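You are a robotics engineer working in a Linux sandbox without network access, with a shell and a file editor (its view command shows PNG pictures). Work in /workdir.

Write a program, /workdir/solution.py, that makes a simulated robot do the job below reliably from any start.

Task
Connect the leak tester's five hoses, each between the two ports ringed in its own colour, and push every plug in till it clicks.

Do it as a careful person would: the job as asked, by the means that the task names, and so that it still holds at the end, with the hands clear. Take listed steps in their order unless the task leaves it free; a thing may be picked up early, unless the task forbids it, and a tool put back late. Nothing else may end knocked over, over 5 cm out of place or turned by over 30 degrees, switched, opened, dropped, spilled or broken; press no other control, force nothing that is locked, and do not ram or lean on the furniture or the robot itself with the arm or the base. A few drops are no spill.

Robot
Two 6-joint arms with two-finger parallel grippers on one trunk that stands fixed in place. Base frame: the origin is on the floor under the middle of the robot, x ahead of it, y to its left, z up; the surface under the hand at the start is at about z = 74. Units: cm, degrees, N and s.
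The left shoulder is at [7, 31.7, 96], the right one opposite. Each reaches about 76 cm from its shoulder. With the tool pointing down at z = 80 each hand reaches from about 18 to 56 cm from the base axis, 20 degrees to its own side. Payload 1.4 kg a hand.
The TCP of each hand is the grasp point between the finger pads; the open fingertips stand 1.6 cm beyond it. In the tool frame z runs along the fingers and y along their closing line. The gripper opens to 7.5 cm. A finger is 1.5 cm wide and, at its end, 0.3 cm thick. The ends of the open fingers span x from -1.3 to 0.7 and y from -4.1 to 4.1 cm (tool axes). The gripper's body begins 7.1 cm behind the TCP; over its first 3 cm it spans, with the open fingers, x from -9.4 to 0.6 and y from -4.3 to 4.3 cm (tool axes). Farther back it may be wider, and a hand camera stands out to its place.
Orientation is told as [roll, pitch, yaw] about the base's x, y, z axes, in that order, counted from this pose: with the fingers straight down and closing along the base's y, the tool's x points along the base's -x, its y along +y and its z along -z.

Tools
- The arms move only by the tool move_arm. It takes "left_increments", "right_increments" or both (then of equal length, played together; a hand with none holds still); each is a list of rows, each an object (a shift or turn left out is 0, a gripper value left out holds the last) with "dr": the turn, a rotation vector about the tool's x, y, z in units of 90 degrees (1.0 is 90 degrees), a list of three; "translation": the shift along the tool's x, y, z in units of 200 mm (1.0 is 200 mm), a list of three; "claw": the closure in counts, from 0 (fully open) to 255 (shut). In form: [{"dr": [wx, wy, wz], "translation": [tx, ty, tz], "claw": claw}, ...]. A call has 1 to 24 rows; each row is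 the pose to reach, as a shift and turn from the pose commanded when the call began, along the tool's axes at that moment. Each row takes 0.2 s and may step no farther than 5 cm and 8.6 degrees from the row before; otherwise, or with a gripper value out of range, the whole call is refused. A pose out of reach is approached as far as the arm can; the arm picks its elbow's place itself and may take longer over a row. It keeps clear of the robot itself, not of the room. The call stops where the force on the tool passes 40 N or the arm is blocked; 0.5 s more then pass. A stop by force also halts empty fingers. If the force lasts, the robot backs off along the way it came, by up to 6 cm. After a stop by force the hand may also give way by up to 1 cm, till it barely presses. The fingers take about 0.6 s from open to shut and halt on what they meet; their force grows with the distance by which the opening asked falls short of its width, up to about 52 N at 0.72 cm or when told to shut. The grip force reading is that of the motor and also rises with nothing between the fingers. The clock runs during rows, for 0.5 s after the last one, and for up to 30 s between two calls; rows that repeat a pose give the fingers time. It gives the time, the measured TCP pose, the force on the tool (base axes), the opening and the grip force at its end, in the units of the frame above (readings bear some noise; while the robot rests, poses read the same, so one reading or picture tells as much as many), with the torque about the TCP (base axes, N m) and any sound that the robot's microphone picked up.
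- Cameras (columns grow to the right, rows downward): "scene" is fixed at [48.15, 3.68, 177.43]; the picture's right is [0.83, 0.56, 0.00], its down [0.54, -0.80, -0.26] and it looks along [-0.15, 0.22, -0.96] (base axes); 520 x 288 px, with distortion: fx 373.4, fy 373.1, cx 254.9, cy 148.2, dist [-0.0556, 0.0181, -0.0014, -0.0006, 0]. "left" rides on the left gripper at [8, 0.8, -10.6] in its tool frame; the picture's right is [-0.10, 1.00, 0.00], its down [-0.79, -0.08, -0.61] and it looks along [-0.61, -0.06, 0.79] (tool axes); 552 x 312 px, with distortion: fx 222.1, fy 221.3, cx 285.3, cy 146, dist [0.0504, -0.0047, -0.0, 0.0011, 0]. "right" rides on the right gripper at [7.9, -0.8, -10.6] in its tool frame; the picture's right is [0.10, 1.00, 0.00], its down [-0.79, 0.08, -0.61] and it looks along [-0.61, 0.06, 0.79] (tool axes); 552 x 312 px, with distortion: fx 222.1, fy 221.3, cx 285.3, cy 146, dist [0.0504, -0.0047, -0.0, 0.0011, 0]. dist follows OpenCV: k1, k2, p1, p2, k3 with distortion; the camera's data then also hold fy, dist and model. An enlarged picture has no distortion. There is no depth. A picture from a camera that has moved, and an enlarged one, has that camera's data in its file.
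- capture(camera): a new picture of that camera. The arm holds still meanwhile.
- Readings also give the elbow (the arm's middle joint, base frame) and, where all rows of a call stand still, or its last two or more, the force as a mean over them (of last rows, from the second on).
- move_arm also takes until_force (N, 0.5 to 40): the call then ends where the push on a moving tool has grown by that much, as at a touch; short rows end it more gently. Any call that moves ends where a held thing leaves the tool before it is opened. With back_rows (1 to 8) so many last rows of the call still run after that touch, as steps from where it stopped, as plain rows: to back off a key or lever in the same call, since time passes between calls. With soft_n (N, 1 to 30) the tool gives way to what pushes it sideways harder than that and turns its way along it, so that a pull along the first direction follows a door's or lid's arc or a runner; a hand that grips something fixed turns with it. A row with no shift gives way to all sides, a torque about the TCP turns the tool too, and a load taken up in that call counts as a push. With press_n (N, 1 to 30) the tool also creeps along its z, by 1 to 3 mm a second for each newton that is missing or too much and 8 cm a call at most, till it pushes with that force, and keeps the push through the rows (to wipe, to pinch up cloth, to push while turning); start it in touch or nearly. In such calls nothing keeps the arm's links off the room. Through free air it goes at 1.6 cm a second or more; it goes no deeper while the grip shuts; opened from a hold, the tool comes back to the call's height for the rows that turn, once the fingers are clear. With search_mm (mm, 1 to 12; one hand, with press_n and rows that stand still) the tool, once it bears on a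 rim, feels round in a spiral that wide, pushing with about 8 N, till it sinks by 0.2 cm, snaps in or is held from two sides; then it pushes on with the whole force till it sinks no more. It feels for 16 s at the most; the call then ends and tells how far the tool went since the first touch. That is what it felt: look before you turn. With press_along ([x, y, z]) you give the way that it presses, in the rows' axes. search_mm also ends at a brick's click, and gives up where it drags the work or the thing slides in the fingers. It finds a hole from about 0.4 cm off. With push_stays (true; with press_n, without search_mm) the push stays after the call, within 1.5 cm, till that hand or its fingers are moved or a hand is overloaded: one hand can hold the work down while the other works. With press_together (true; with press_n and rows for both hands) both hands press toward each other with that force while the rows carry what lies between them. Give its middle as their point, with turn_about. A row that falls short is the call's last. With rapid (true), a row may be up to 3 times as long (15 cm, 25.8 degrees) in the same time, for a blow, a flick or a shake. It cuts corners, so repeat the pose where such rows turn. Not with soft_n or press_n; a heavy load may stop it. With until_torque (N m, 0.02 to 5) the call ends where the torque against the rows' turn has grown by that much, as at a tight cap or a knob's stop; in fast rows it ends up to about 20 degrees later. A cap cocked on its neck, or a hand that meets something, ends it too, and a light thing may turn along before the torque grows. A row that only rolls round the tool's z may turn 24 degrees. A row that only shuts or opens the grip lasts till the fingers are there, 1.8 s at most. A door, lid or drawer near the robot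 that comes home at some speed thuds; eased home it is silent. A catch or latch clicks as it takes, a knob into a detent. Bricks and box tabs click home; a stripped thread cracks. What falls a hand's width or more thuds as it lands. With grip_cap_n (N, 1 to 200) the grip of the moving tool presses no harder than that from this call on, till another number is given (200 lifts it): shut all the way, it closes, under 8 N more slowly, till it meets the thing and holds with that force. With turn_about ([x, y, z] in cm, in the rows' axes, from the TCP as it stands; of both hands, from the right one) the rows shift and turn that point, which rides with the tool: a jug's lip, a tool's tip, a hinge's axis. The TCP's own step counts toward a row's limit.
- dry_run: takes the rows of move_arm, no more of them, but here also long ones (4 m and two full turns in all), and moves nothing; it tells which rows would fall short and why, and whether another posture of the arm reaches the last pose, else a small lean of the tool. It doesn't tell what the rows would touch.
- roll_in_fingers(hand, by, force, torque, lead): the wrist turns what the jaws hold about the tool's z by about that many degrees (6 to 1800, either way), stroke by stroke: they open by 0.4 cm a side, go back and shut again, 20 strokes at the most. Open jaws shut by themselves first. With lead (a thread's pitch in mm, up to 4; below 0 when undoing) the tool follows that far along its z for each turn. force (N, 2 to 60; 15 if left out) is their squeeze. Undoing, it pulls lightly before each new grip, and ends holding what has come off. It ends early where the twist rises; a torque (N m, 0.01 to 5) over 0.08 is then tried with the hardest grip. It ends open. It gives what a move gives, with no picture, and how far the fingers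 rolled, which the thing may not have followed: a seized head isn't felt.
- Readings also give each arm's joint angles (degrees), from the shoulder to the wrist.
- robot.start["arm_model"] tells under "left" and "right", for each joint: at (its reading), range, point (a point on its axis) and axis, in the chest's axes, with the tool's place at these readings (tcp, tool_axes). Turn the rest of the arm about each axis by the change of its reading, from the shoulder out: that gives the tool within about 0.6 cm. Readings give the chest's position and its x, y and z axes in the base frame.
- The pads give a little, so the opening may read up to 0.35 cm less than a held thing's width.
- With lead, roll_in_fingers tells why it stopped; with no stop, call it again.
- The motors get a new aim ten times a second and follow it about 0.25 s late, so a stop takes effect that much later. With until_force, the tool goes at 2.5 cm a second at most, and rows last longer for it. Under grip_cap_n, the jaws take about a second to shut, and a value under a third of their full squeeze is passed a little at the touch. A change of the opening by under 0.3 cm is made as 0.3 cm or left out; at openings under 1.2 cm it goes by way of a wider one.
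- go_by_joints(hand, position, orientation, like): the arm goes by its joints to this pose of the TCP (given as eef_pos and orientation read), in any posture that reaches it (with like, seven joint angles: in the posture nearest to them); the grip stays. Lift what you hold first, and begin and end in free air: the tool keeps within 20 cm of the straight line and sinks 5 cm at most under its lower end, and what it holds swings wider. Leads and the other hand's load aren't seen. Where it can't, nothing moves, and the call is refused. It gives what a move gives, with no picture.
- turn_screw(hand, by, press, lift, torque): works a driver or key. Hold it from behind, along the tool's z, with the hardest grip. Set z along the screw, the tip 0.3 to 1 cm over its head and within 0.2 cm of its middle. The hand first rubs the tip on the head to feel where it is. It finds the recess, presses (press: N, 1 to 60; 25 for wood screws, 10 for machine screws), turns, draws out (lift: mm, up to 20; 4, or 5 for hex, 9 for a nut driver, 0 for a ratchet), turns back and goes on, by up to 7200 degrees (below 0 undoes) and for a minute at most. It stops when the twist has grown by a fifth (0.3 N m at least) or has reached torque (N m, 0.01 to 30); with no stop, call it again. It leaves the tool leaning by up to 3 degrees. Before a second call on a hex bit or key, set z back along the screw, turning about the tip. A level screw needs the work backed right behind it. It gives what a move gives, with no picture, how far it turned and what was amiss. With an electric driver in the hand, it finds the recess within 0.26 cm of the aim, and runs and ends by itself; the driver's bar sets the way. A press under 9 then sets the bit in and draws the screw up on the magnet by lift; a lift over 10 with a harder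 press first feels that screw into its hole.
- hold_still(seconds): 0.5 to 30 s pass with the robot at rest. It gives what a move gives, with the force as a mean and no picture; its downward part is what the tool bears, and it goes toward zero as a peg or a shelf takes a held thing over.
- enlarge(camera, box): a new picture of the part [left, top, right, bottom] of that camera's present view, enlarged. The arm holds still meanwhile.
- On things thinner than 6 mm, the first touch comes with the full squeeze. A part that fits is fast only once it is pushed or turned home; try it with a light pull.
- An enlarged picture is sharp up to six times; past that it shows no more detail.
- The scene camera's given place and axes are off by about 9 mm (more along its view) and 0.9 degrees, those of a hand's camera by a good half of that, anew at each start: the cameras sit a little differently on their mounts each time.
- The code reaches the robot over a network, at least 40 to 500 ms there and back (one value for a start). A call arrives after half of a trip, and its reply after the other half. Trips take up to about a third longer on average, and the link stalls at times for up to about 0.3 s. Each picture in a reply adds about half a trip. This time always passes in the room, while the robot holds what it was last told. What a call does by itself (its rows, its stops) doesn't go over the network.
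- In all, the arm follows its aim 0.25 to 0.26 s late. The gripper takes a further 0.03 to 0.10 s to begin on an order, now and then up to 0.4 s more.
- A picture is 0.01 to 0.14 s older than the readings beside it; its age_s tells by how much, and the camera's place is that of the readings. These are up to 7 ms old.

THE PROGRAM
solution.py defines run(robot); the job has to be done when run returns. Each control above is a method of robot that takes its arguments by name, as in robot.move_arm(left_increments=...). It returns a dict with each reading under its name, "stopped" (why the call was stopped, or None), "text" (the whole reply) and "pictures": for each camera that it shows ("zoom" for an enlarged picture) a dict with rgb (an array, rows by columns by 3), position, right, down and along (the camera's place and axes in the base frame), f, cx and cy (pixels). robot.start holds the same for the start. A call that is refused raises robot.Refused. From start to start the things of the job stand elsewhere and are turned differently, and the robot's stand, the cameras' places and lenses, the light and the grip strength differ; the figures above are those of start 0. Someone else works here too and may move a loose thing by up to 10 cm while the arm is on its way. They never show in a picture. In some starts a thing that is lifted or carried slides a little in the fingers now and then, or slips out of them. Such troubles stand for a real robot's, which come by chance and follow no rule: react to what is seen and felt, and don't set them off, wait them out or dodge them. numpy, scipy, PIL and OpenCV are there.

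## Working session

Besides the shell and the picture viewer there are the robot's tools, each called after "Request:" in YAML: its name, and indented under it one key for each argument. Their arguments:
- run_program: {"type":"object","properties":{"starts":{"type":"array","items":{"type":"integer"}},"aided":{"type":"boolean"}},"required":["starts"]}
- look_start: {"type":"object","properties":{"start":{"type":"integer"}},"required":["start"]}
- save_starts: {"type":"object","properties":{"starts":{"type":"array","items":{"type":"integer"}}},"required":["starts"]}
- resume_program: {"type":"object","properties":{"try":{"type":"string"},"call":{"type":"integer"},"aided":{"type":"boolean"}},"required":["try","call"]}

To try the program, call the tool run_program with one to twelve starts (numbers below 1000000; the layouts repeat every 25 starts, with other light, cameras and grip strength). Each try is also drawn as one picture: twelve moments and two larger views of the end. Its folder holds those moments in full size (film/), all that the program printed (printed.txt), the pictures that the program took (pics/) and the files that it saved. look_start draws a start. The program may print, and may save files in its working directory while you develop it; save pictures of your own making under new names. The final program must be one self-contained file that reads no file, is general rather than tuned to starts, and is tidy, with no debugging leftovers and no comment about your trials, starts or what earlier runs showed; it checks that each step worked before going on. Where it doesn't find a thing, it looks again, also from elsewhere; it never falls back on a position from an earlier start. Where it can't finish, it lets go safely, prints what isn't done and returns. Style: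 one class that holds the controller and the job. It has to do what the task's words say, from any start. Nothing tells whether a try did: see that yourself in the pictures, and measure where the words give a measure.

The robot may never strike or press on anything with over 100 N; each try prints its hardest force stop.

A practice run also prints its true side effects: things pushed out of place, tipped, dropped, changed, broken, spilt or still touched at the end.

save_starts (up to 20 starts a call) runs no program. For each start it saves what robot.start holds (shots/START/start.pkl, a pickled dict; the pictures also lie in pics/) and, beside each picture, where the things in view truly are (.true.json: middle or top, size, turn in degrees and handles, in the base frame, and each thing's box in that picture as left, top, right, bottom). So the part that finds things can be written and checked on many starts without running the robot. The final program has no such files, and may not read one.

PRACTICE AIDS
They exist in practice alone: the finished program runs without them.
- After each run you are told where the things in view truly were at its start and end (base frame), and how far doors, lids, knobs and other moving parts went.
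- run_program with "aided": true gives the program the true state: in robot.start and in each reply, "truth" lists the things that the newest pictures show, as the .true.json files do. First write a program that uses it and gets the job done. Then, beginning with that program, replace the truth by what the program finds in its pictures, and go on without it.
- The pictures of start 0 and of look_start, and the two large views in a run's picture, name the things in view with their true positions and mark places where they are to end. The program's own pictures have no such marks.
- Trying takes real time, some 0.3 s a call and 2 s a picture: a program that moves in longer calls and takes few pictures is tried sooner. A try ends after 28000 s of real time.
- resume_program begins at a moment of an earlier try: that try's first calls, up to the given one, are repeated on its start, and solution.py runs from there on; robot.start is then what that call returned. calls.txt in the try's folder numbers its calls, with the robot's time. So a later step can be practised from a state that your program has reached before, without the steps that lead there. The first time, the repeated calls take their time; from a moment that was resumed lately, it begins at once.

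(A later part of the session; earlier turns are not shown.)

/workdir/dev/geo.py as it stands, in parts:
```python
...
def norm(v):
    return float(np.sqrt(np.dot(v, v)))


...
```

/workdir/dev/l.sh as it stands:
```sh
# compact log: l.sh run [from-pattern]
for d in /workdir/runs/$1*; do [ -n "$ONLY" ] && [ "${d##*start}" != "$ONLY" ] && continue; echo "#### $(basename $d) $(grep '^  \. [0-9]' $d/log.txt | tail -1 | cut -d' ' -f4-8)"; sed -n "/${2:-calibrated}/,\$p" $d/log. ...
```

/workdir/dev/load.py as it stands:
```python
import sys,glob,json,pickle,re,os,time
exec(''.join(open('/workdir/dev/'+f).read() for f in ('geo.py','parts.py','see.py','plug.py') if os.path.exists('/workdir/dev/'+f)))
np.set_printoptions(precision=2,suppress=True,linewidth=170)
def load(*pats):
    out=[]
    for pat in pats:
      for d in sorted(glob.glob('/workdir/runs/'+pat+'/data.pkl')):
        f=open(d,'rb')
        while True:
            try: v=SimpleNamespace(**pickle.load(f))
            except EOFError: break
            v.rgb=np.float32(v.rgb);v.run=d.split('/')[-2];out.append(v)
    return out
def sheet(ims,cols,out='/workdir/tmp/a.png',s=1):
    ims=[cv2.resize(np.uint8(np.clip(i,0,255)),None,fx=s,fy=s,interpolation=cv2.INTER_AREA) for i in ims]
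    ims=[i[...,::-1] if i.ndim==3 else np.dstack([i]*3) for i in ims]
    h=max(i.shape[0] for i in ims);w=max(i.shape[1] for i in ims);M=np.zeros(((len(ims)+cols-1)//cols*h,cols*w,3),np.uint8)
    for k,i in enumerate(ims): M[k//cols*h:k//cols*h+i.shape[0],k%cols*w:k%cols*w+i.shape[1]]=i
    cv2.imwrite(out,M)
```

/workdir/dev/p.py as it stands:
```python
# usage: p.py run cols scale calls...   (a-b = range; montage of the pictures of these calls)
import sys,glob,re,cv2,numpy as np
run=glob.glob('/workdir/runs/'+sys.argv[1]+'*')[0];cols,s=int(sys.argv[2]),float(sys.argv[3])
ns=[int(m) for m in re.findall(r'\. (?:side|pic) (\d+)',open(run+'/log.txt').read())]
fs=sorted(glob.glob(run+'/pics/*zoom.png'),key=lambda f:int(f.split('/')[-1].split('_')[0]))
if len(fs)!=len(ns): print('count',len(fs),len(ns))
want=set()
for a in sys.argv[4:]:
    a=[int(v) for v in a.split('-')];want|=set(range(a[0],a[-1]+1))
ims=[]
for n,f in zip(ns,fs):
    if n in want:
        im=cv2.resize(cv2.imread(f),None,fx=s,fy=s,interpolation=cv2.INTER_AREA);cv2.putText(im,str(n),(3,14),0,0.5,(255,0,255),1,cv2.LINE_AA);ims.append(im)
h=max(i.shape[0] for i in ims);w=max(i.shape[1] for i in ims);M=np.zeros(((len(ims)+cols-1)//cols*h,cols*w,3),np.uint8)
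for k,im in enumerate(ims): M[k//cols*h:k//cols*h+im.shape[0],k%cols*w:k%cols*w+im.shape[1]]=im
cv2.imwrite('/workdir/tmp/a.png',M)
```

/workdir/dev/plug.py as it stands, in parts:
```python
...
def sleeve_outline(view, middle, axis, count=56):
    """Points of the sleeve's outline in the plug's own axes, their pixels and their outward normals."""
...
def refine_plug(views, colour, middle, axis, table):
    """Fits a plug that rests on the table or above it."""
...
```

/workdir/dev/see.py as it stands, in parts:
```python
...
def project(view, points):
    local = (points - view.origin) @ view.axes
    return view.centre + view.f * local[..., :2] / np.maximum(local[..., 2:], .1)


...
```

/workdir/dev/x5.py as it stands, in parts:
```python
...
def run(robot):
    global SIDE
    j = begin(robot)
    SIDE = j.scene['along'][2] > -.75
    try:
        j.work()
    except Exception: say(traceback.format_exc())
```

```bash
cd /workdir; raw() { awk -v a=$2 -v b=$3 '/^  \. [0-9]/{n=$2} n>=a && n<=b' runs/$1/log.txt | grep -v -E "^  \. (side|pic)|^spotted" | sed -E 's/ w [0-9]+//; s/ +/ /g; s/\[ /[/g; s/ \]/]/g; s/\. /. /g' | cut -c1-170; }; raw 029_start11 38 48; echo; raw 029_start3 38 47; raw 029_start3 56 62; echo; raw 029_start16 73 83; declare -f raw > dev/raw.sh; echo 'cd /workdir; raw "$@"' >> dev/raw.sh
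```

```text
 . 38 t 49.0 pad [23.78 -7.29 4.36] lag [-0.2 0.2 -0.4] F [-0.5, 0.2, 0.4] op 7.49 q [-11. 52. 64. 43. 64. -2.] 
measured green [26.59 -4.81 -3.98] [0.28 0.96 -0.]
 . 40 t 53.6 pad [25.89 -6.52 -0.08] lag [0.3 0.1 0.8] F [1.0, -0.4, 0.7] op 2.57 q [-14. 67. 50. 57. 65. 94.] 
hover 1.5 [-0. -0.45 0.] shift [-0.06 -0.46 0.]
 . 42 t 55.0 pad [26.19 -5.99 -2.25] lag [0.3 -0.3 1.] F [-1.3, 1.1, 0.0] op 2.57 q [-13. 69. 51. 54. 66. 96.] 
 . 43 t 56.5 pad [26.43 -5.97 -2.61] lag [0.3 -1. 2.2] F [-2.0, -2.5, 5.6] op 2.6 q [-13. 69. 51. 53. 66. 96.] 
grasp at [0.04 0.22 -1.3] dz 1.192597639148147
 . 44 t 58.6 pad [26. -5.79 -2.71] lag [-0.1 -0.9 2.1] F [-0.3, -1.4, 6.6] op 0.0 q [-13. 70. 50. 55. 66. 97.] 
 . 46 t 59.8 pad [26.99 -6.13 -2.55] lag [0.8 -1.1 2.3] F [0.0, -1.3, 6.3] op 2.6 q [-13. 69. 50. 52. 66. 97.] 
 . 47 t 61.8 pad [27.22 -6.03 3.66] lag [-0. -0.1 -0.6] F [4.3, -1.6, 0.0] op 2.6 q [-13. 65. 45. 62. 66. 97.] 
TROUBLE the green plug was missed
 . 48 t 62.6 pad [27.13 -6.03 3.52] lag [-0.1 -0.1 -0.7] F [1.6, -1.3, -0.2] op 2.6 q [-13. 65. 45. 62. 66. 97.] 

 . 38 t 50.5 pad [25.69 -2.65 4.28] lag [0. 0. 0.5] F [1.8, 0.1, 0.0] op 7.5 q [5. 49. 68. 59. 115. 13.] 
measured blue [25.14 2.1 -3.99] [0.05 -1. 0.]
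 . 40 t 55.1 pad [24.81 3.82 -0.18] lag [0.2 0.1 0.6] F [-0.7, -0.3, -0.2] op 2.62 q [-25. 65. 54. 73. 67. 67.] 
hover 1.5 [-0.3 0.15 0.] shift [-0.23 0.18 0.]
 . 42 t 56.7 pad [24.66 2.97 -2.42] lag [0.1 0.4 0.5] F [-1.2, -0.5, 0.2] op 2.62 q [-25. 66. 58. 68. 67. 68.] 
 . 43 t 58.2 pad [24.86 3.06 -2.83] lag [0.3 1. 1.9] F [0.4, 2.2, 7.5] op 2.62 q [-24. 66. 59. 67. 67. 69.] 
grasp at [-0.16 -0.09 -1.15] dz 0.9756454752349981
 . 44 t 60.4 pad [25.17 2.85 -2.97] lag [0.5 0.8 1.7] F [-2.4, 0.8, 4.3] op 0.0 q [-24. 66. 59. 65. 66. 69.] 
 . 46 t 61.7 pad [25.85 2.65 -3.27] lag [1.2 0.6 1.4] F [0.1, 0.8, 2.0] op 2.58 q [-24. 66. 59. 64. 66. 69.] 
 . 47 t 63.3 pad [25.92 2.47 2.46] lag [-0.2 -0. -0.9] F [-0.9, -0.2, -1.0] op 2.6 q [-24. 61. 56. 72. 66. 69.] 
TROUBLE the blue plug was missed
 . 56 t 76.5 pad [25.8 -2.71 4.15] lag [-0. 0.1 0.3] F [-2.1, 0.1, 0.3] op 2.6 q [5. 50. 67. 61. 115. 13.] 
measured blue [25.41 2. -3.98] [-0.02 -1. 0.]
 . 58 t 81.1 pad [25.27 3.67 0.02] lag [0. 0. 0.6] F [-1.7, -0.3, 0.6] op 2.6 q [-25. 69. 47. 78. 67. 64.] 
hover 1.5 [-0.15 -0.15 0.] shift [-0.11 -0.04 0.]
 . 60 t 82.9 pad [25.19 2.66 -2.35] lag [0.1 0.3 0.6] F [0.4, 1.2, 0.2] op 2.6 q [-24. 69. 52. 72. 67. 65.] 
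 . 61 t 84.4 pad [25.24 2.21 -4.11] lag [0.2 0.5 0.6] F [0.1, -0.1, 0.8] op 2.6 q [-23. 70. 54. 69. 67. 65.] 
grasp at [-0.23 0.05 0.23] dz -0.30408807928778003
 . 62 t 86.0 pad [25.2 1.92 -4.24] lag [0.1 0.2 0.5] F [-0.1, -0.2, 0.4] op 1.33 q [-23. 70. 53. 69. 67. 66.] 
picked 1.33 [1.98 0. 2.07] 65

 . 73 t 95.0 pad [29.18 -18.58 5.63] lag [0.1 0.1 0.4] F [-1.2, -0.3, 0.3] op 2.66 q [23. 66. 33. 85. 113. 14.] 
measured blue [29.73 -16.73 -2.72] [0.75 -0.16 -0.64]
 . 75 t 98.0 pad [29.06 -16.59 1.57] lag [0.3 -0.1 0.7] F [-0.5, -0.1, 0.2] op 2.66 q [14. 45. 78. 45. 88. -10.] 
hover 1.4 [-0. 0.3 0.] shift [0. 0. 0.]
 . 77 t 99.4 pad [29.35 -16.58 -0.99] lag [0.1 -0.2 0.6] F [0.2, -0.7, 0.3] op 2.66 q [13. 48. 79. 42. 87. -11.] 
 . 78 t 100.8 pad [29.82 -16.86 -2.31] lag [0. 0.2 0.5] F [-1.4, 0.7, 0.3] op 2.66 q [13. 51. 78. 40. 87. -11.] 
 . 79 t 102.0 pad [29.62 -16.78 -2.62] lag [0.4 -0.1 0.7] F [-0.4, -0.1, 0.3] op 2.66 q [13. 51. 78. 40. 87. -11.] 
grasp at [-0.03 -0.06 -0.] dz 0.009247280622972198
 . 80 t 104.5 pad [29.27 -16.65 -2.87] lag [0.1 0. 0.4] F [-0.7, 0.0, 0.0] op 0.42 q [13. 51. 79. 40. 88. -11.] 
 . 82 t 105.6 pad [29.38 -16.64 -2.96] lag [0.2 0. 0.3] F [0.6, -0.9, 0.1] op 2.62 q [13. 51. 79. 39. 88. -11.] 
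 . 83 t 107.2 pad [29.5 -16.65 2.9] lag [-0.1 0.1 -0.7] F [1.7, -0.4, 0.0] op 2.62 q [13. 46. 74. 49. 88. -10.] 
TROUBLE the blue plug was missed
```

```bash
cd /workdir; grep -E "^  \. (side|pic)" runs/029_start3/log.txt | tr -d '\n' | cut -c1-400; echo; cat > tmp/t9.py <<'E'
exec(open('/workdir/dev/load.py').read())
D=[v for v in load('029_start11','029_start3') if v.tag=='hover']
ims=[]
for v in D[:6]:
    im=v.rgb.copy()
    T=[x for x in v.truth if x['name']==v.colour+' plug']
    print(v.run,v.n,v.middle,v.axis,[t['centre'] for t in T], 'R y',v.R[:,1], 'p',v.p)
    m,a=refine_plug([v],v.colour,v.middle,v.axis,v.table)
    cv2.polylines(im,[np.int32(sleeve_outline(v,m,a)[1]*16)],True,(255,0,255),1,cv2.LINE_AA,4)
    for s in (-1.3,1.3):
        cv2.polylines(im,[np.int32(project(v,v.p+np.array([[.45,s,1.6],[-1,s,1.6]])@v.R.T)*16)],False,(0,255,255),1,cv2.LINE_AA,4)
    ims.append(im)
sheet(ims,3,s=.9)
E
python3 tmp/t9.py; cp tmp/a.png tmp/b.png; python3 dev/p.py 029_start3 2 1.2 45 63
```

```text
  . pic 7  . pic 9  . pic 11  . pic 13  . pic 15  . pic 17  . pic 19  . pic 21  . pic 23  . pic 25  . pic 27  . pic 29  . pic 31  . pic 33  . pic 35  . pic 37  . pic 39  . pic 41  . side 45  . pic 51  . pic 53  . pic 55  . pic 57  . pic 59  . side 63  . side 66  . pic 67  . side 69  . side 72  . side 74  . side 76  . pic 80  . side 81  . pic 97  . side 98  . pic 116  . side 117  . pic 135  . side 

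029_start11 41 [ 59.06 -29.72  74.64] [ 0.28  0.96 -0.  ] [[60.8, -29.7, 74.7], [51.8, -61.0, 74.7]] R y [ 0.96 -0.28  0.  ] p [ 58.5  -31.65  79.57]
029_start11 59 [ 59.12 -29.74  74.63] [0.28 0.96 0.  ] [[60.8, -29.7, 74.7], [51.8, -61.0, 74.7]] R y [ 0.96 -0.28  0.  ] p [ 58.55 -31.58  79.63]
029_start11 77 [ 59.11 -29.72  74.64] [ 0.28  0.96 -0.  ] [[60.8, -29.7, 74.7], [51.8, -61.0, 74.7]] R y [ 0.96 -0.28  0.  ] p [ 58.47 -31.65  79.6 ]
029_start3 41 [50.88 38.03 74.49] [ 0.05 -1.    0.  ] [[50.0, 70.1, 74.7], [50.0, 37.5, 74.7]] R y [-1.   -0.04  0.  ] p [50.72 39.91 79.33]
029_start3 59 [51.14 37.91 74.5 ] [-0.02 -1.    0.  ] [[50.1, 70.0, 74.7], [50.3, 37.4, 74.7]] R y [-1.    0.01  0.  ] p [51.18 39.73 79.53]
029_start3 201 [50.63 20.19 74.49] [ 0.24 -0.97 -0.  ] [[75.8, 25.8, 74.7], [49.9, 19.9, 74.7]] R y [-0.97 -0.24  0.01] p [49.91 21.99 79.19]
```

View /workdir/tmp/b.png

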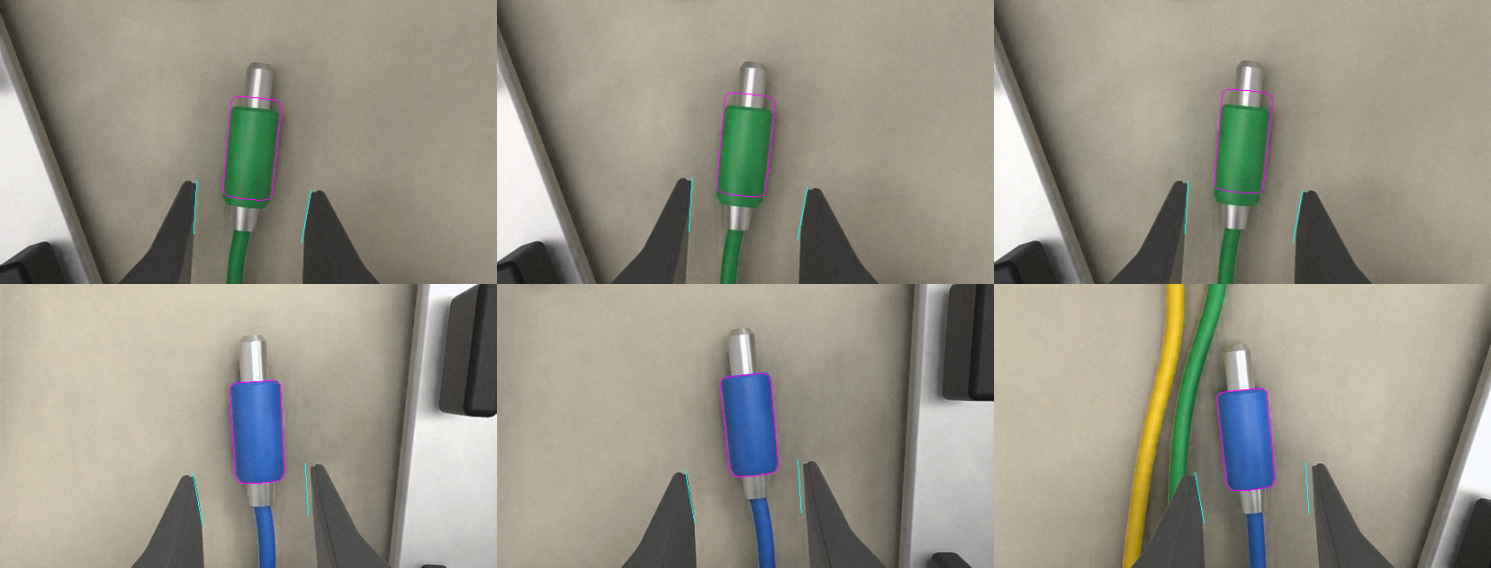

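View /workdir/tmp/a.png

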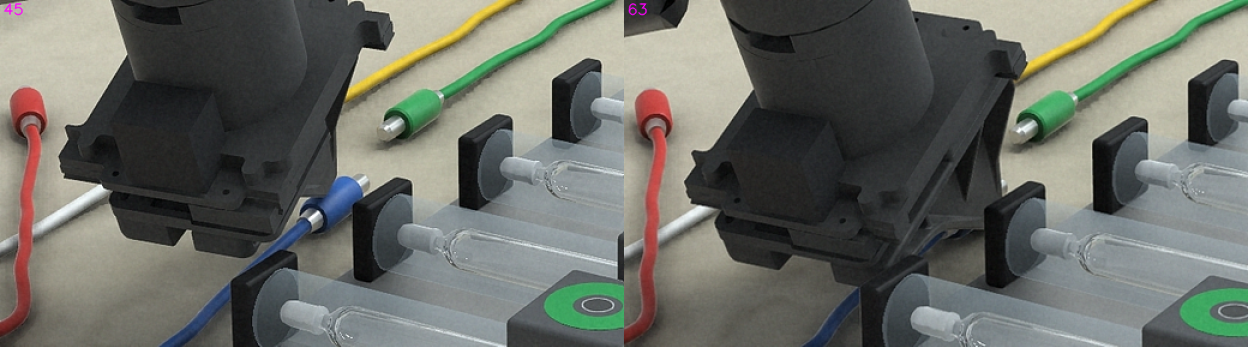

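```bash
cd /workdir; python3 dev/p.py 029_start3 3 0.95 66 69 72 74 76 81
```

```text
(no output)
```

View /workdir/tmp/a.png

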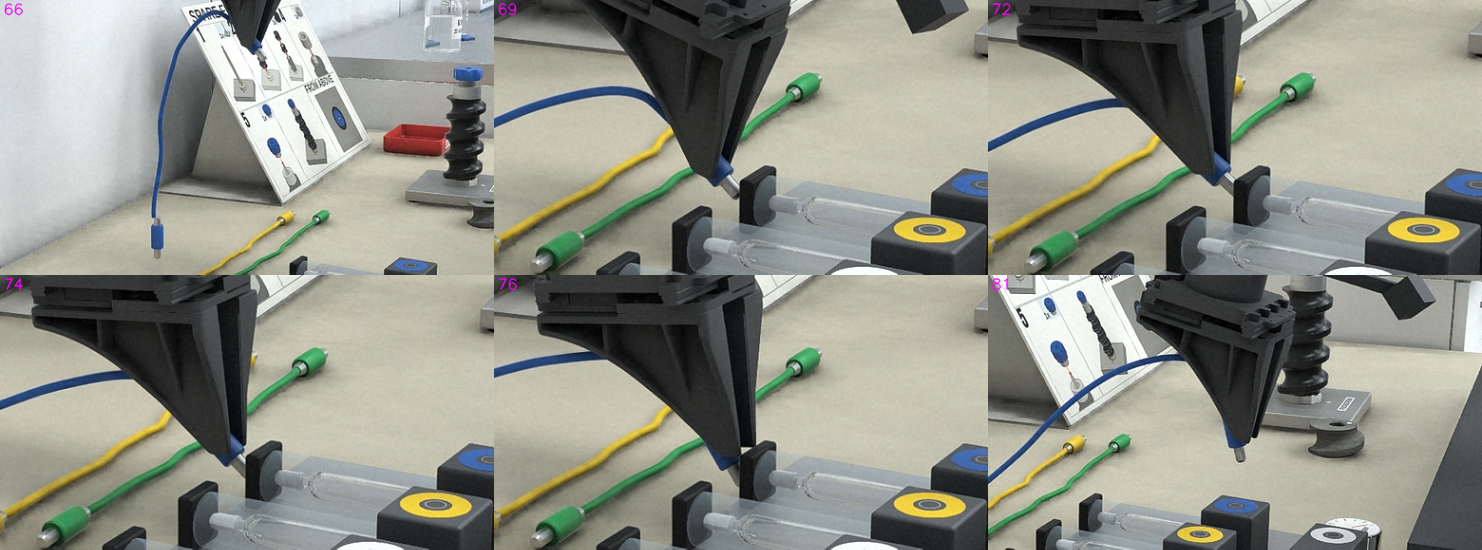

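```bash
cd /workdir; ONLY=2 SKIP="^hover|^grasp at" sh dev/l.sh 029_start2; SKIP="^hover|^grasp at" sh dev/l.sh 029_start14;  SKIP="^hover|^grasp at" sh dev/l.sh 029_start24
```

```text
#### 029_start2 151 t 213.8 w 390
30 == mark 31 []
38 measured blue [24.81 -6.19 -3.97] [-0.08 -1. -0.]
44 picked 1.33 [1.86 0. 2.02] 65
47 held blue score 0.97 share 0.78 tip [2.01 0. 2.19] lean [63.49 -0.34]
53 pivot 1 45 3.2 short -0.18 dz 0.39
58 held blue score 0.97 share 0.84 tip [-0.71 0. 3.63] lean [5.28 -0.24]
58 ring [0.26 0.04 -0.18]
66 aimed [0.05 0.07 0.56]
67 push 3 [-0.04 -0.05 -0.18] False
68 push 8 [-0.03 0.13 -0.4] False
69 push 15 [-0.11 -0.05 -0.73] False
70 heard: snap
70 push 22 [-0.13 0.02 -1.3] True
73 == mark 74 [(1, 0)]
77 measured blue [30.96 -13.17 -2.94] [0.84 -0.02 -0.54]
86 picked 1.33 [-2.25 0. 2.85] -47
93 pivot -1 -45 1.4 short 0.4 dz 0.02
95 pivot -1 -45 1.9 short 0.18 dz 0.06
99 held blue score 0.79 share 0.63 tip [0.03 0.12 3.18] lean [-1.3 -0.56]
99 ring [0.07 -0.02 -0.13]
107 aimed [-0.65 -0.05 0.9]
108 push 3 [-0.84 -0.03 0.72] False
109 stopped in row 2 (left hand): the force on the tool passed its limit at 42 N (the readings are from after the stop); the comma
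109 TROUBLE the arm stopped: stopped in row 2 (left hand): the force on the tool passed its limit at 42 N (the readings are from a
113 == mark 113 [(1, 0)]
116 measured blue [25.42 -8.14 -2.26] [0.19 0.48 -0.85]
125 TROUBLE the blue plug was missed
127 == mark 127 [(1, 0)]
140 measured blue [23.66 -8.11 -3.36] [-0.36 0.86 -0.35]
149 TROUBLE the blue plug was missed
#### 029_start14 180 t 259.9 w 423
28 == mark 29 []
36 measured green [24.24 -12.03 -3.95] [-0.04 1. -0.]
44 picked 1.33 [2.2 0. 1.9] 70
47 held green score 1.0 share 0.7 tip [1.81 -0.03 2.67] lean [64.41 -1.34]
53 pivot 1 45 3.2 short 0.69 dz -0.32
58 held green score 0.95 share 0.73 tip [1.73 -0.01 2.81] lean [58.88 -1.15]
58 ring [-0.03 0.24 -0.01]
65 pivot 1 45 3.2 short 0.09 dz 0.17
70 held green score 1.01 share 0.61 tip [0.89 0.02 3.61] lean [39.26 -1.49]
70 ring [-0.03 0.26 -0.01]
76 aimed [0.04 0.01 0.4]
77 push 3 [-0.35 -0.32 -0.14] False
78 push 8 [-0.39 -0.35 -0.23] False
79 push 15 [-0.59 -0.5 -0.4] False
80 push 22 [-1. -0.81 -0.97] False
81 push 28 [-1.07 -0.89 -1.11] False
82 push 34 [-1.11 -0.92 -1.16] False
86 held green score 1.03 share 0.7 tip [0.88 0.01 3.51] lean [37.18 -1.09]
86 ring [-0.04 0.12 -0.02]
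90 aimed [0.04 -0.01 0.46]
91 push 3 [-0.31 -0.3 -0.07] False
92 push 8 [-0.4 -0.29 -0.13] False
93 push 15 [-0.6 -0.35 -0.27] False
94 push 22 [-1.03 -0.72 -0.89] False
95 push 28 [-1.15 -0.75 -1.02] False
96 push 34 [-1.2 -0.81 -1.07] False
98 held green score 1.03 share 0.67 tip [0.91 0.01 3.48] lean [37.59 -1.27]
98 ring [0.07 0.07 0.]
105 aimed [0.05 -0.01 0.51]
106 push 3 [-0.19 -0.05 -0.38] False
107 push 8 [-0.27 -0.07 -0.8] False
108 heard: snap
108 push 15 [-0.5 -0.18 -1.52] True
111 == mark 112 [(1, 4)]
134 TROUBLE the green plug was lost from sight
137 == mark 137 [(1, 4)]
155 TROUBLE the green plug was lost from sight
158 == mark 158 [(1, 4)]
177 TROUBLE the green plug was lost from sight
#### 029_start24 269 t 341.9 w 621
28 measured green [26.65 -12.9 -3.96] [0.21 0.98 0.]
28 fetch green [26.65 -12.9 -3.96] -> [31.85 -14.92 -3.9] -10 0 cost 0.0
36 picked 1.32 [2.37 0. 0.98] 90
44 measured blue [26.75 -1.09 -3.96] [0.15 -0.99 0.]
44 fetch blue [26.75 -1.09 -3.96] -> [32.25 -0.14 -3.9] 10 0 cost 0.0
50 picked 1.32 [2.34 0. 1.] 90
55 room [3.13 4.1] 4.3 (array([17.38, 36.09, 78.59]), (4.00))
60 pull 15 [0.31 -0.04 -0.]
61 pull 18 [0.33 -0.02 0.01]
62 pull 21 [0.36 -0.01 0.01]
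63 pull 24 [0.58 0.07 0.03]
64 pull 27 [0.92 0.13 0.06]
65 pull 27 [1.82 0.31 0.09]
66 pull 27 [2.92 0.51 0.12]
67 pull 27 [3.85 0.65 0.16]
68 pull 27 [4.69 0.8 0.21]
69 pull 27 [5.21 0.85 0.23]
74 follow [2.96 1.8 -7.42] 9
74 room [1.49 0.24] 1.49 (array([20.34, 37.89, 78.59]), (-3.41))
80 pull 15 [0.23 0.09 0.01]
81 pull 18 [0.26 0.06 0.02]
82 pull 21 [0.26 0.06 -0.03]
83 pull 24 [0.42 0.05 -0.04]
84 pull 27 [0.67 0.01 -0.05]
85 pull 27 [1.39 -0.17 -0.01]
86 pull 27 [2.12 -0.28 0.02]
87 pull 27 [2.62 -0.42 0.04]
92 follow [1.42 -0.79 4.05] 9
92 room [-0.83 -0.] -0.01 (array([21.76, 37.1 , 78.59]), (0.63))
92 == mark 93 []
100 measured blue [27.61 0.53 -3.95] [0.36 -0.93 -0.]
106 picked 1.32 [2.18 0. 2.16] 65
109 held blue score 0.71 share 0.79 tip [2.17 0.12 2.55] lean [63.83 0.5]
115 pivot 1 45 3.2 short 0.26 dz 0.47
119 held blue score 0.72 share 0.81 tip [-0.27 0.12 4.19] lean [9.75 0.36]
119 ring [0.42 -0.29 -0.21]
127 aimed [-0.11 0.07 0.31]
128 push 3 [-0.3 0.11 0.] False
129 push 8 [-0.32 0.08 0.01] False
130 push 15 [-0.33 0.14 -0.01] False
132 held blue score 0.69 share 0.73 tip [-0.26 0.11 4.14] lean [9.43 0.46]
132 ring [0.46 -0.2 -0.18]
137 aimed [0. -0.06 0.5]
138 push 3 [-0.08 -0.06 -0.15] False
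139 push 8 [-0.1 -0.05 -0.36] False
140 push 15 [-0.08 0.01 -0.69] False
141 heard: snap
141 push 22 [-0.13 0.02 -1.24] True
144 == mark 145 [(1, 0)]
148 measured blue [32.13 -15.99 -3.04] [0.84 -0.2 -0.5]
154 picked 1.3 [-2.23 0. 2.68] -49
161 pivot -1 -45 1.4 short -0.14 dz -0.1
165 held blue score 0.67 share 0.36 tip [3.14 0.04 1.52] lean [83.61 0.07]
165 ring [0.3 0.12 -0.13]
168 aimed [0.04 0.06 0.49]
169 push 3 [0.08 -0.06 0.2] False
170 push 8 [0.05 -0.03 0.12] False
171 push 15 [0.04 -0.09 0.05] False
173 held blue score 0.64 share 0.45 tip [-1.06 0.07 1.92] lean [-23.63 -0.54]
173 ring [0.31 0.08 -0.18]
179 aimed [-0.01 -0.06 0.41]
180 push 3 [0.05 -0.08 0.27] False
181 push 8 [0.03 -0.02 0.17] False
182 push 15 [0.04 -0.01 0.11] False
184 held blue score 0.63 share 0.54 tip [0.86 0.18 2.98] lean [3.71 -0.62]
184 ring [0.3 0.13 -0.17]
187 aimed [-0.08 0.06 0.46]
188 push 3 [0.16 0.02 0.25] False
189 push 8 [0.16 0.03 0.16] False
190 push 15 [0.15 0.03 0.13] False
192 held blue score 0.63 share 0.42 tip [-0.61 0.07 1.26] lean [-22.47 1.08]
192 ring [0.28 0.1 -0.17]
196 aimed [0.07 0.01 0.48]
197 push 3 [-0.02 -0.21 0.19] False
198 push 8 [-0.05 -0.21 0.15] False
199 push 15 [-0.05 -0.21 0.06] False
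201 held blue score 0.64 share 0.45 tip [0.87 0.17 2.94] lean [3.18 -0.51]
201 ring [0.29 0.07 -0.17]
204 aimed [0.02 0.02 0.41]
205 push 3 [-0.09 0.05 0.22] False
206 push 8 [-0.09 0.05 0.18] False
207 push 15 [-0.11 0.07 0.09] False
209 held blue score 0.63 share 0.54 tip [0.86 0.18 2.96] lean [3.05 -0.61]
209 ring [0.3 0.09 -0.19]
212 aimed [0.05 -0. 0.44]
213 push 3 [0.19 -0.15 0.26] False
214 push 8 [0.2 -0.15 0.17] False
215 push 15 [0.2 -0.14 0.12] False
216 TROUBLE the blue plug did not click
219 == mark 219 [(1, 0)]
241 TROUBLE no loose plug in sight: blue
244 == mark 244 [(1, 0)]
266 TROUBLE no loose plug in sight: blue
```

```bash
cd /workdir; cat > tmp/t10.py <<'E'
exec(open('/workdir/dev/load.py').read())
D=[v for v in load('029*') if v.tag=='held' and len(v.seated)%2]
seen=set();ims=[]
for v in D:
    if (v.run,len(v.seated)) in seen and len(ims)>0 and v.run!='029_start9': continue
    seen.add((v.run,len(v.seated)))
    T=[x for x in v.truth if x['name']==v.colour+' plug'];T=min(T,key=lambda x:norm(x['centre']-v.p)) if T else None
    print(v.run,v.n,T and (T['centre'],T['tilt']),'hand',round(degrees(acos(-v.R[2,2]))),v.p)
    ims.append(255*(v.rgb/255)**.7)
sheet(ims[:6],3,s=.9)
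E
python3 tmp/t10.py; bash dev/raw.sh 029_start2 96 112 | cut -c1-150
```

```text
029_start16 108 ([21.5, 30.1, 83.9], 14) hand 7 [20.7  29.82 85.71]
029_start2 100 ([26.2, 29.2, 83.9], 7) hand 7 [24.43 27.88 85.88]
029_start24 166 ([20.5, 30.1, 84.0], 18) hand 8 [21.7  29.81 85.69]
029_start9 117 ([27.6, 44.1, 86.8], 39) hand 7 [27.96 44.13 86.93]
029_start9 132 ([27.7, 44.1, 87.0], 39) hand 7 [28.13 44.16 87.04]
029_start9 144 ([27.7, 44.0, 86.9], 41) hand 7 [28.1  43.99 87.01]
029_start9 157 ([27.7, 44.1, 87.0], 43) hand 7 [28.21 43.97 87.07]
029_start9 168 ([27.8, 44.0, 87.0], 45) hand 7 [28.16 44.02 87.05]
029_start9 179 ([27.8, 44.0, 87.1], 46) hand 7 [28.19 44.07 87.13]
029_start9 224 ([27.7, 43.9, 84.3], 10) hand 7 [27.98 44.01 85.72]
 . 97 t 136.8 pad [14.93 -8.96 0.46] lag [-0.6 -1.4 -0.3] F [0.2, -2.3, -0.2] op 1.27 q [4. 26. 114. 38. 99. 91.] 
 . 98 t 138.5 pad [15.09 -9.38 8.34] lag [-0.2 0.2 -0.6] F [-0.2, 0.6, -1.9] op 1.26 q [5. 18. 105. 55. 99. 93.] 
 . 99 t 141.7 pad [-0.07 -6.72 6.19] lag [0.1 0.2 0.3] F [-0.8, -0.1, 0.5] op 1.26 q [1. -12. 142. 43. 98. 53.] 
held blue score 0.79 share 0.63 tip [0.03 0.12 3.18] lean [-1.3 -0.56] coarse 2 3.5 0.5
ring [0.07 -0.02 -0.13]
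 . 102 t 144.3 pad [0.03 -6.75 3.21] lag [-0.1 0. 0.9] F [-1.0, 0.7, 8.6] op 1.26 q [-5. -0. 141. 38. 91. 47.] 
 . 103 t 145.4 pad [0.07 -6.81 3.17] lag [-0.2 0.2 1.4] F [-2.5, 2.3, 16.0] op 1.26 q [-5. 0. 141. 38. 91. 47.] 
 . 104 t 146.5 pad [0.06 -6.8 3.13] lag [-0.4 0.2 1.7] F [-2.7, 2.4, 22.4] op 1.26 q [-5. 0. 141. 38. 91. 47.] 
 . 105 t 147.6 pad [0.06 -6.79 3.12] lag [-0.2 0.2 2.] F [-2.4, 3.3, 27.1] op 1.26 q [-5. 0. 141. 38. 91. 47.] 
 . 106 t 148.7 pad [-0.12 -6.78 3.04] lag [0.1 0.1 2.3] F [-2.0, 3.3, 29.1] op 1.26 q [-5. 0. 141. 38. 91. 47.] 
 . 107 t 149.8 pad [-0.21 -6.83 2.94] lag [0.4 0.2 2.4] F [-1.1, 4.6, 28.9] op 1.26 q [-5. 1. 141. 38. 91. 47.] 
aimed [-0.65 -0.05 0.9]
 . 108 t 151.1 pad [-0.39 -6.81 2.75] lag [0.7 0. 3.] F [-2.4, 4.5, 36.1] op 1.26 q [-5. 1. 141. 38. 91. 47.] 
push 3 [-0.84 -0.03 0.72] False
 . 109 t 152.2 pad [-1.08 -7.07 3.2] lag [0.2 -0.5 3.9] F [-1.4, 0.7, 3.9] op 1.26 q [-5. 0. 141. 40. 91. 47.] stopped in row 2 (left hand): the force
TROUBLE the arm stopped: stopped in row 2 (left hand): the force on the tool passed its limit at 42 N (the readings are from after the stop); the comm
 . 111 t 156.9 pad [27.85 -7.38 -0.26] lag [0.2 0.1 0.5] F [-0.9, -0.3, 0.1] op 1.26 q [4. 39. 97. 17. 93. 1.] 
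 . 112 t 158.0 pad [27.81 -7.4 -0.4] lag [0.2 0. 0.3] F [-0.8, -0.5, 1.1] op 2.66 q [4. 39. 97. 17. 93. 1.] 
```

View /workdir/tmp/a.png

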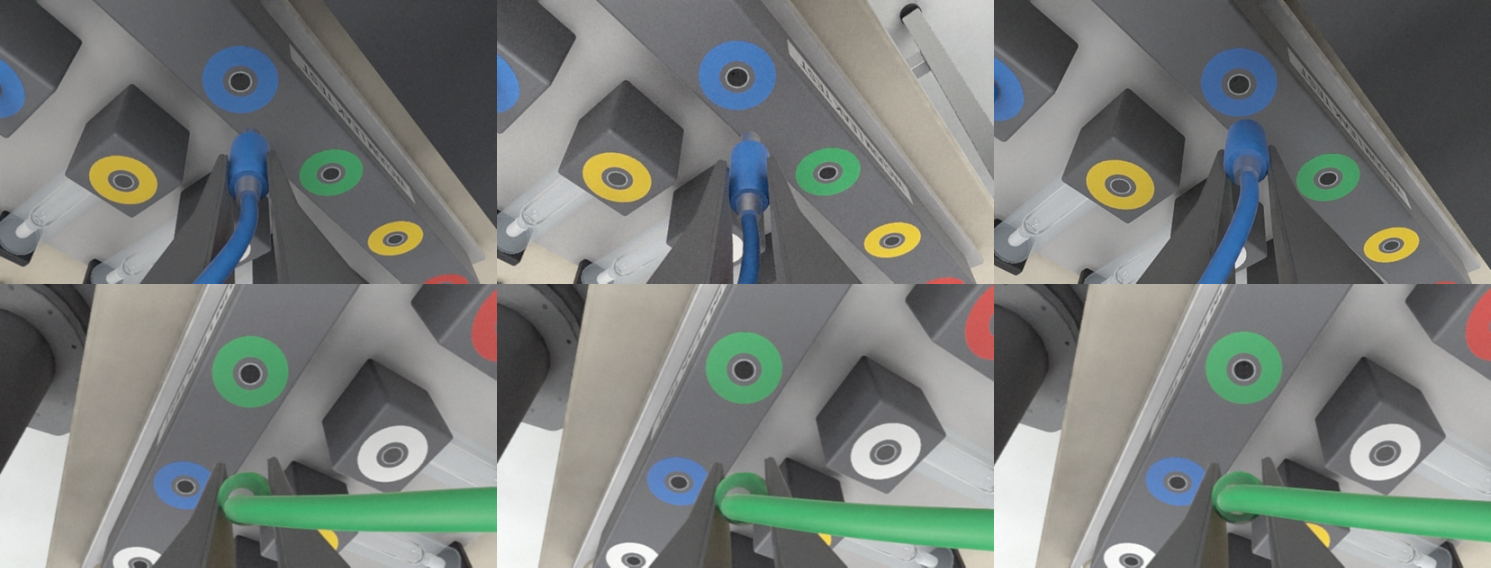

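```bash
cd /workdir; for s in 2 3 9 14 16 20 24; do echo "== $s"; grep -v -E "^  \. (side|pic)" runs/029_start$s/log.txt | grep -B3 -A0 "^pivot" | grep -v "^--" | sed -E 's/ w [0-9]+//; s/ t [0-9.]+//; s/ +/ /g; s/\[ /[/g; s/ \]/]/g; s/ q \[.*//' | head -${N:-8}; done; grep -n "gripper_force\|grip" runs/029_start3/calls.txt | sed -n 1,12p | cut -c1-200
```

```text
== 2
 . 50 pad [22.78 -14.06 -0.35] lag [0.2 -0.1 0.6] F [0.1, 0.3, -0.2] op 1.27
 . 52 pad [22.64 -14.01 -0.57] lag [0.1 -0. 0.4] F [0.2, -0.2, 0.9] op 1.35
 . 53 pad [20.75 -14.02 -0.31] lag [2. -0.3 0.5] F [1.4, -1.1, 0.9] op 1.35
pivot 1 45 3.2 short -0.18 dz 0.39
 . 90 pad [15.06 -11.14 -0.19] lag [0.3 -0. 0.6] F [0.0, -0.2, 0.1] op 1.26
 . 92 pad [14.99 -11.11 -0.3] lag [0.3 0. 0.5] F [-0.5, 0.4, 0.6] op 1.35
 . 93 pad [14.83 -9.19 0.4] lag [-0.6 -1. -0.5] F [-0.3, -1.1, -0.9] op 1.35
pivot -1 -45 1.4 short 0.4 dz 0.02
== 3
 . 68 pad [22.61 -14.05 -0.48] lag [0.2 -0. 0.5] F [0.3, 0.6, 1.3] op 1.28
 . 70 pad [22.56 -13.96 -0.63] lag [0.1 0.1 0.3] F [1.5, -0.4, -0.2] op 1.34
 . 71 pad [22.06 -13.99 -0.41] lag [3.3 -0.5 0.2] F [2.3, 0.4, 1.4] op 1.36
pivot 1 45 3.2 short 1.08 dz 0.28
 . 73 pad [21.8 -13.91 -0.6] lag [4. -0.4 0.1] F [4.7, -0.7, 0.8] op 1.36
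pivot 1 45 4.0 short 0.83 dz 0.09
 . 75 pad [20.88 -13.96 -0.53] lag [3.6 -0.4 0.] F [4.1, 0.0, 1.5] op 1.36
pivot 1 45 4.8 short -0.05 dz 0.17
== 9
 . 50 pad [23.14 13.91 -0.23] lag [0.3 -0.1 0.9] F [-0.6, -1.1, 0.7] op 1.26
 . 52 pad [23.01 13.82 -0.76] lag [0.2 -0.2 0.3] F [0.6, -0.4, 0.0] op 1.33
 . 53 pad [20.91 13.81 -0.53] lag [2.4 -0.4 0.9] F [2.2, -2.8, 0.9] op 1.33
pivot 1 45 3.2 short -0.02 dz 0.17
 . 109 pad [14.99 5.34 0.37] lag [-0. -0.4 -0.6] F [1.7, 0.9, -1.0] op 1.26
 . 111 pad [14.88 5.47 0.4] lag [-0.1 -0.2 -0.6] F [-0.3, -0.5, -0.2] op 1.33
 . 112 pad [14.8 1.14 1.31] lag [-0.1 -0.1 -0.1] F [-0.8, -0.6, -0.4] op 1.33
pivot -1 -45 1.4 short -0.62 dz -0.35
== 14
 . 50 pad [22.84 13.91 -0.21] lag [0.2 -0.2 0.8] F [-1.6, -1.0, 0.4] op 1.25
 . 52 pad [22.81 13.99 -0.5] lag [0.2 -0.1 0.5] F [0.5, 0.4, 0.6] op 1.35
 . 53 pad [21.64 13.92 -1.01] lag [3.4 0.1 0.8] F [4.8, 1.1, 0.7] op 1.37
pivot 1 45 3.2 short 0.69 dz -0.32
 . 62 pad [22.94 13.93 -0.51] lag [0. 0.4 0.6] F [-0.1, -0.3, 0.4] op 1.27
 . 64 pad [22.87 13.74 -0.92] lag [-0. 0.2 0.2] F [0.3, 0.2, 0.8] op 1.35
 . 65 pad [21.02 13.93 -0.53] lag [2.3 0.1 0.5] F [4.2, 1.2, 2.0] op 1.37
pivot 1 45 3.2 short 0.09 dz 0.17
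== 16
 . 50 pad [22.84 -13.96 -0.61] lag [0.2 0. 0.3] F [-1.5, 0.8, 0.1] op 1.26
 . 52 pad [22.8 -13.95 -0.65] lag [0.2 0. 0.3] F [0.4, 0.3, 0.2] op 1.36
 . 53 pad [20.82 -13.91 -0.41] lag [2. -0.2 0.2] F [1.2, -0.3, 0.7] op 1.38
pivot 1 45 3.2 short -0.11 dz 0.29
 . 100 pad [15.07 -11.07 -0.56] lag [0.5 -0. 0.4] F [0.7, 0.6, 0.2] op 1.25
 . 102 pad [15.03 -11.08 -0.56] lag [0.4 -0.1 0.4] F [0.3, -0.9, -0.2] op 1.33
 . 103 pad [14.82 -8.88 0.11] lag [-0.1 -0.8 -0.2] F [0.1, -1.1, 0.9] op 1.34
pivot -1 -45 1.4 short 0.09 dz -0.2
== 20
 . 56 pad [23.3 -13.96 -0.23] lag [0.3 0.1 0.8] F [0.7, 0.0, 0.5] op 1.2
 . 58 pad [23.08 -13.96 -0.56] lag [0.1 0.1 0.5] F [-1.1, 0.2, 0.1] op 1.31
 . 59 pad [20.49 -13.88 0.22] lag [1.9 -0.2 1.4] F [1.1, -0.4, 1.3] op 1.33
pivot 1 45 3.2 short -0.43 dz 0.92
 . 176 pad [23.11 14.14 -0.44] lag [0.2 -0.1 0.6] F [0.5, 0.8, -0.6] op 1.27
 . 178 pad [22.97 14.09 -0.7] lag [0. -0.2 0.4] F [-2.1, -2.0, 0.0] op 1.34
 . 179 pad [21.81 14.09 -0.25] lag [3. 0.3 1.2] F [1.9, 0.1, 0.5] op 1.36
pivot 1 45 3.2 short 0.85 dz 0.44
== 24
 . 112 pad [23.05 -13.94 -0.36] lag [0.3 0.1 0.5] F [0.5, 0.7, 0.2] op 1.26
 . 114 pad [22.89 -13.9 -0.6] lag [0.1 0.1 0.3] F [1.3, -1.3, -0.4] op 1.36
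 . 115 pad [21.2 -13.94 -0.23] lag [2.3 -0.1 0.2] F [2.0, -0.2, 0.8] op 1.36
pivot 1 45 3.2 short 0.26 dz 0.47
 . 158 pad [15.05 -11.08 -0.47] lag [0.3 0. 0.3] F [0.5, 0.8, 0.1] op 1.24
 . 160 pad [14.92 -11.07 -0.63] lag [0.1 0. 0.2] F [-0.1, -0.5, 0.0] op 1.32
 . 161 pad [14.77 -8.63 0.16] lag [-0.8 -0.5 -0.6] F [0.0, -1.4, -1.2] op 1.34
pivot -1 -45 1.4 short -0.14 dz -0.1
```

```bash
cd /workdir; SKIP="^push|^aimed|^ring" W=110 sh dev/l.sh 029_start9 | awk '!/^[0-9]+ held/ || c++<5';  SKIP="^push|^aimed|^ring|^hover|^grasp" W=110 sh dev/l.sh 029_start20 | awk '!/^[0-9]+ held/ || c++<7'
```

```text
#### 029_start9 293 t 510.8 w 934
30 == mark 31 []
38 measured green [28.73 -9.2 -3.95] [0.08 1. 0.]
40 hover 1.5 [-0. -0.45 0.] shift [0.05 -0.39 0.]
43 grasp at [-0.17 0.12 0.29] dz -0.33
44 picked 1.33 [2.13 0. 2.13] 65
47 held green score 1.03 share 0.72 tip [2.17 -0.02 2.6] lean [63.46 0.08]
53 pivot 1 45 3.2 short -0.02 dz 0.17
58 held green score 0.95 share 0.6 tip [1.01 -0.05 3.69] lean [34.71 1.17]
70 heard: snap
73 == mark 74 [(1, 4)]
79 measured green [19.42 12.36 5.49] [0.76 -0.03 -0.65]
81 hover 0.81 [-1.2 0.15 0.] shift [0. 0. 0.]
85 grasp at [-0.03 -0.04 -0.05] dz 0.05
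89 TROUBLE the green plug was missed
91 == mark 91 [(1, 4)]
96 measured green [32.99 15.81 -3.75] [0.99 -0.05 -0.13]
98 hover 0.86 [0.9 0.3 0.] shift [1.33 -0.12 -0.]
103 grasp at [1.23 -0.76 -0.14] dz -0.63
104 picked 1.33 [-3.3 0. 3.57] -49
112 pivot -1 -45 1.4 short -0.62 dz -0.35
116 held green score 0.57 share 0.39 tip [-0.28 -0.01 1.81] lean [-4.85 1.71]
131 held green score 0.58 share 0.48 tip [-2.18 -0. 4.15] lean [-28.61 0.15]
143 held green score 0.58 share 0.52 tip [-0.51 -0.04 1.8] lean [-11.62 2.12]
190 TROUBLE the green plug did not click
193 == mark 193 [(1, 4)]
206 measured green [26.79 1.64 -3.39] [0.81 -0.48 -0.35]
208 hover 1.13 [0.45 -0.3 0.] shift [0. 0. 0.]
211 grasp at [0.07 -0.06 -0.] dz -0.00
212 picked 1.29 [-2.66 0. 2.38] -60
219 pivot -1 -45 1.4 short -0.05 dz -0.05
231 heard: snap
234 == mark 235 [(0, 2), (1, 4)]
242 measured red [24. 12.46 -3.95] [-0.3 0.96 0.]
244 hover 1.5 [-0. -0. 0.] shift [0.08 0.09 0.]
248 grasp at [-0.03 -0.05 0.18] dz -0.17
249 picked 1.33 [2.05 0. 2.1] 65
258 pivot 1 45 3.2 short -0.0 dz 0.26
289 stopped in row 5 (left hand): the force on the tool passed its limit at 41 N (the readings are from after 
289 TROUBLE the arm stopped: stopped in row 5 (left hand): the force on the tool passed its limit at 41 N (the
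#### 029_start20 297 t 451.1 w 780
34 == mark 35 []
42 measured blue [24.12 2.11 -3.97] [0.03 -1. 0.]
44 . drift [0.03 0.13 0.11] [-0.28 0.01 -0.16]
50 picked 1.28 [2.14 0. 2.15] 65
53 held blue score 0.86 share 0.67 tip [2.12 0.13 3.2] lean [63.12 -3.91]
59 pivot 1 45 3.2 short -0.43 dz 0.92
64 held blue score 0.86 share 0.61 tip [-0.65 0.06 3.88] lean [-3.98 -1.42]
78 held blue score 0.75 share 0.55 tip [-0.45 0.01 4.85] lean [10.51 0.18]
90 held blue score 0.84 share 0.55 tip [-0.77 0.05 4.06] lean [-3.68 -1.2]
104 held blue score 0.76 share 0.52 tip [-0.17 -0.01 4.82] lean [14.22 0.55]
118 held blue score 0.79 share 0.69 tip [-0.8 0.09 4.03] lean [-4.04 -2.2]
132 held blue score 0.76 share 0.6 tip [-0.77 0.1 3.93] lean [-4.47 -2.74]
144 TROUBLE the blue plug did not click
148 == mark 148 []
155 measured green [28.22 -9.08 -3.97] [0.12 0.99 0.]
162 . drift [-0.11 0.04 0.18] [0.42 0.14 0.13]
170 picked 1.33 [2.15 0. 1.92] 70
179 pivot 1 45 3.2 short 0.85 dz 0.44
181 pivot 1 45 3.9 short -0.05 dz 0.23
279 TROUBLE the green plug did not click
285 == mark 285 []
292 . drift [0.11 0.05 0.13] [0. 0.43 0.18]
292 measured green [25.42 16.21 -3.41] [-0.52 0.79 0.33]
292 TROUBLE there is no better place for the green plug
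```

```bash
cd /workdir; cat > tmp/t11.py <<'E'
exec(open('/workdir/dev/load.py').read())
# usage: run tags a-b cols scale
a,b=[int(x) for x in sys.argv[3].split('-')]
D=[v for v in load(sys.argv[1]) if v.tag in sys.argv[2].split(',') and a<=v.n<=b]
ims=[]
for v in D:
    im=np.uint8(255*(v.rgb/255)**.8);cv2.putText(im,'%s %d %s'%(v.run[4:],v.n,v.tag),(3,16),0,.6,(255,0,255),1,cv2.LINE_AA);ims.append(im)
sheet(ims[:20],int(sys.argv[4]),s=float(sys.argv[5]))
E
cp tmp/t11.py dev/v.py; python3 dev/v.py 029_start16 close,survey 160-184 3 .9; cp tmp/a.png tmp/b.png;  python3 dev/v.py 029_start14 close,survey 111-134 3 .9; grep spotted runs/029_start14/log.txt | tail -3
```

```text
spotted green 0.95 [21.17 13.46 -3.9 ] [-0.94  0.34  0.  ] 26.8
spotted green 1.31 [30.01 13.63 -2.86] [ 0.77  0.   -0.64] 10.7
spotted green 1.32 [29.97 13.59 -2.86] [ 0.77  0.   -0.64] 10.7
```

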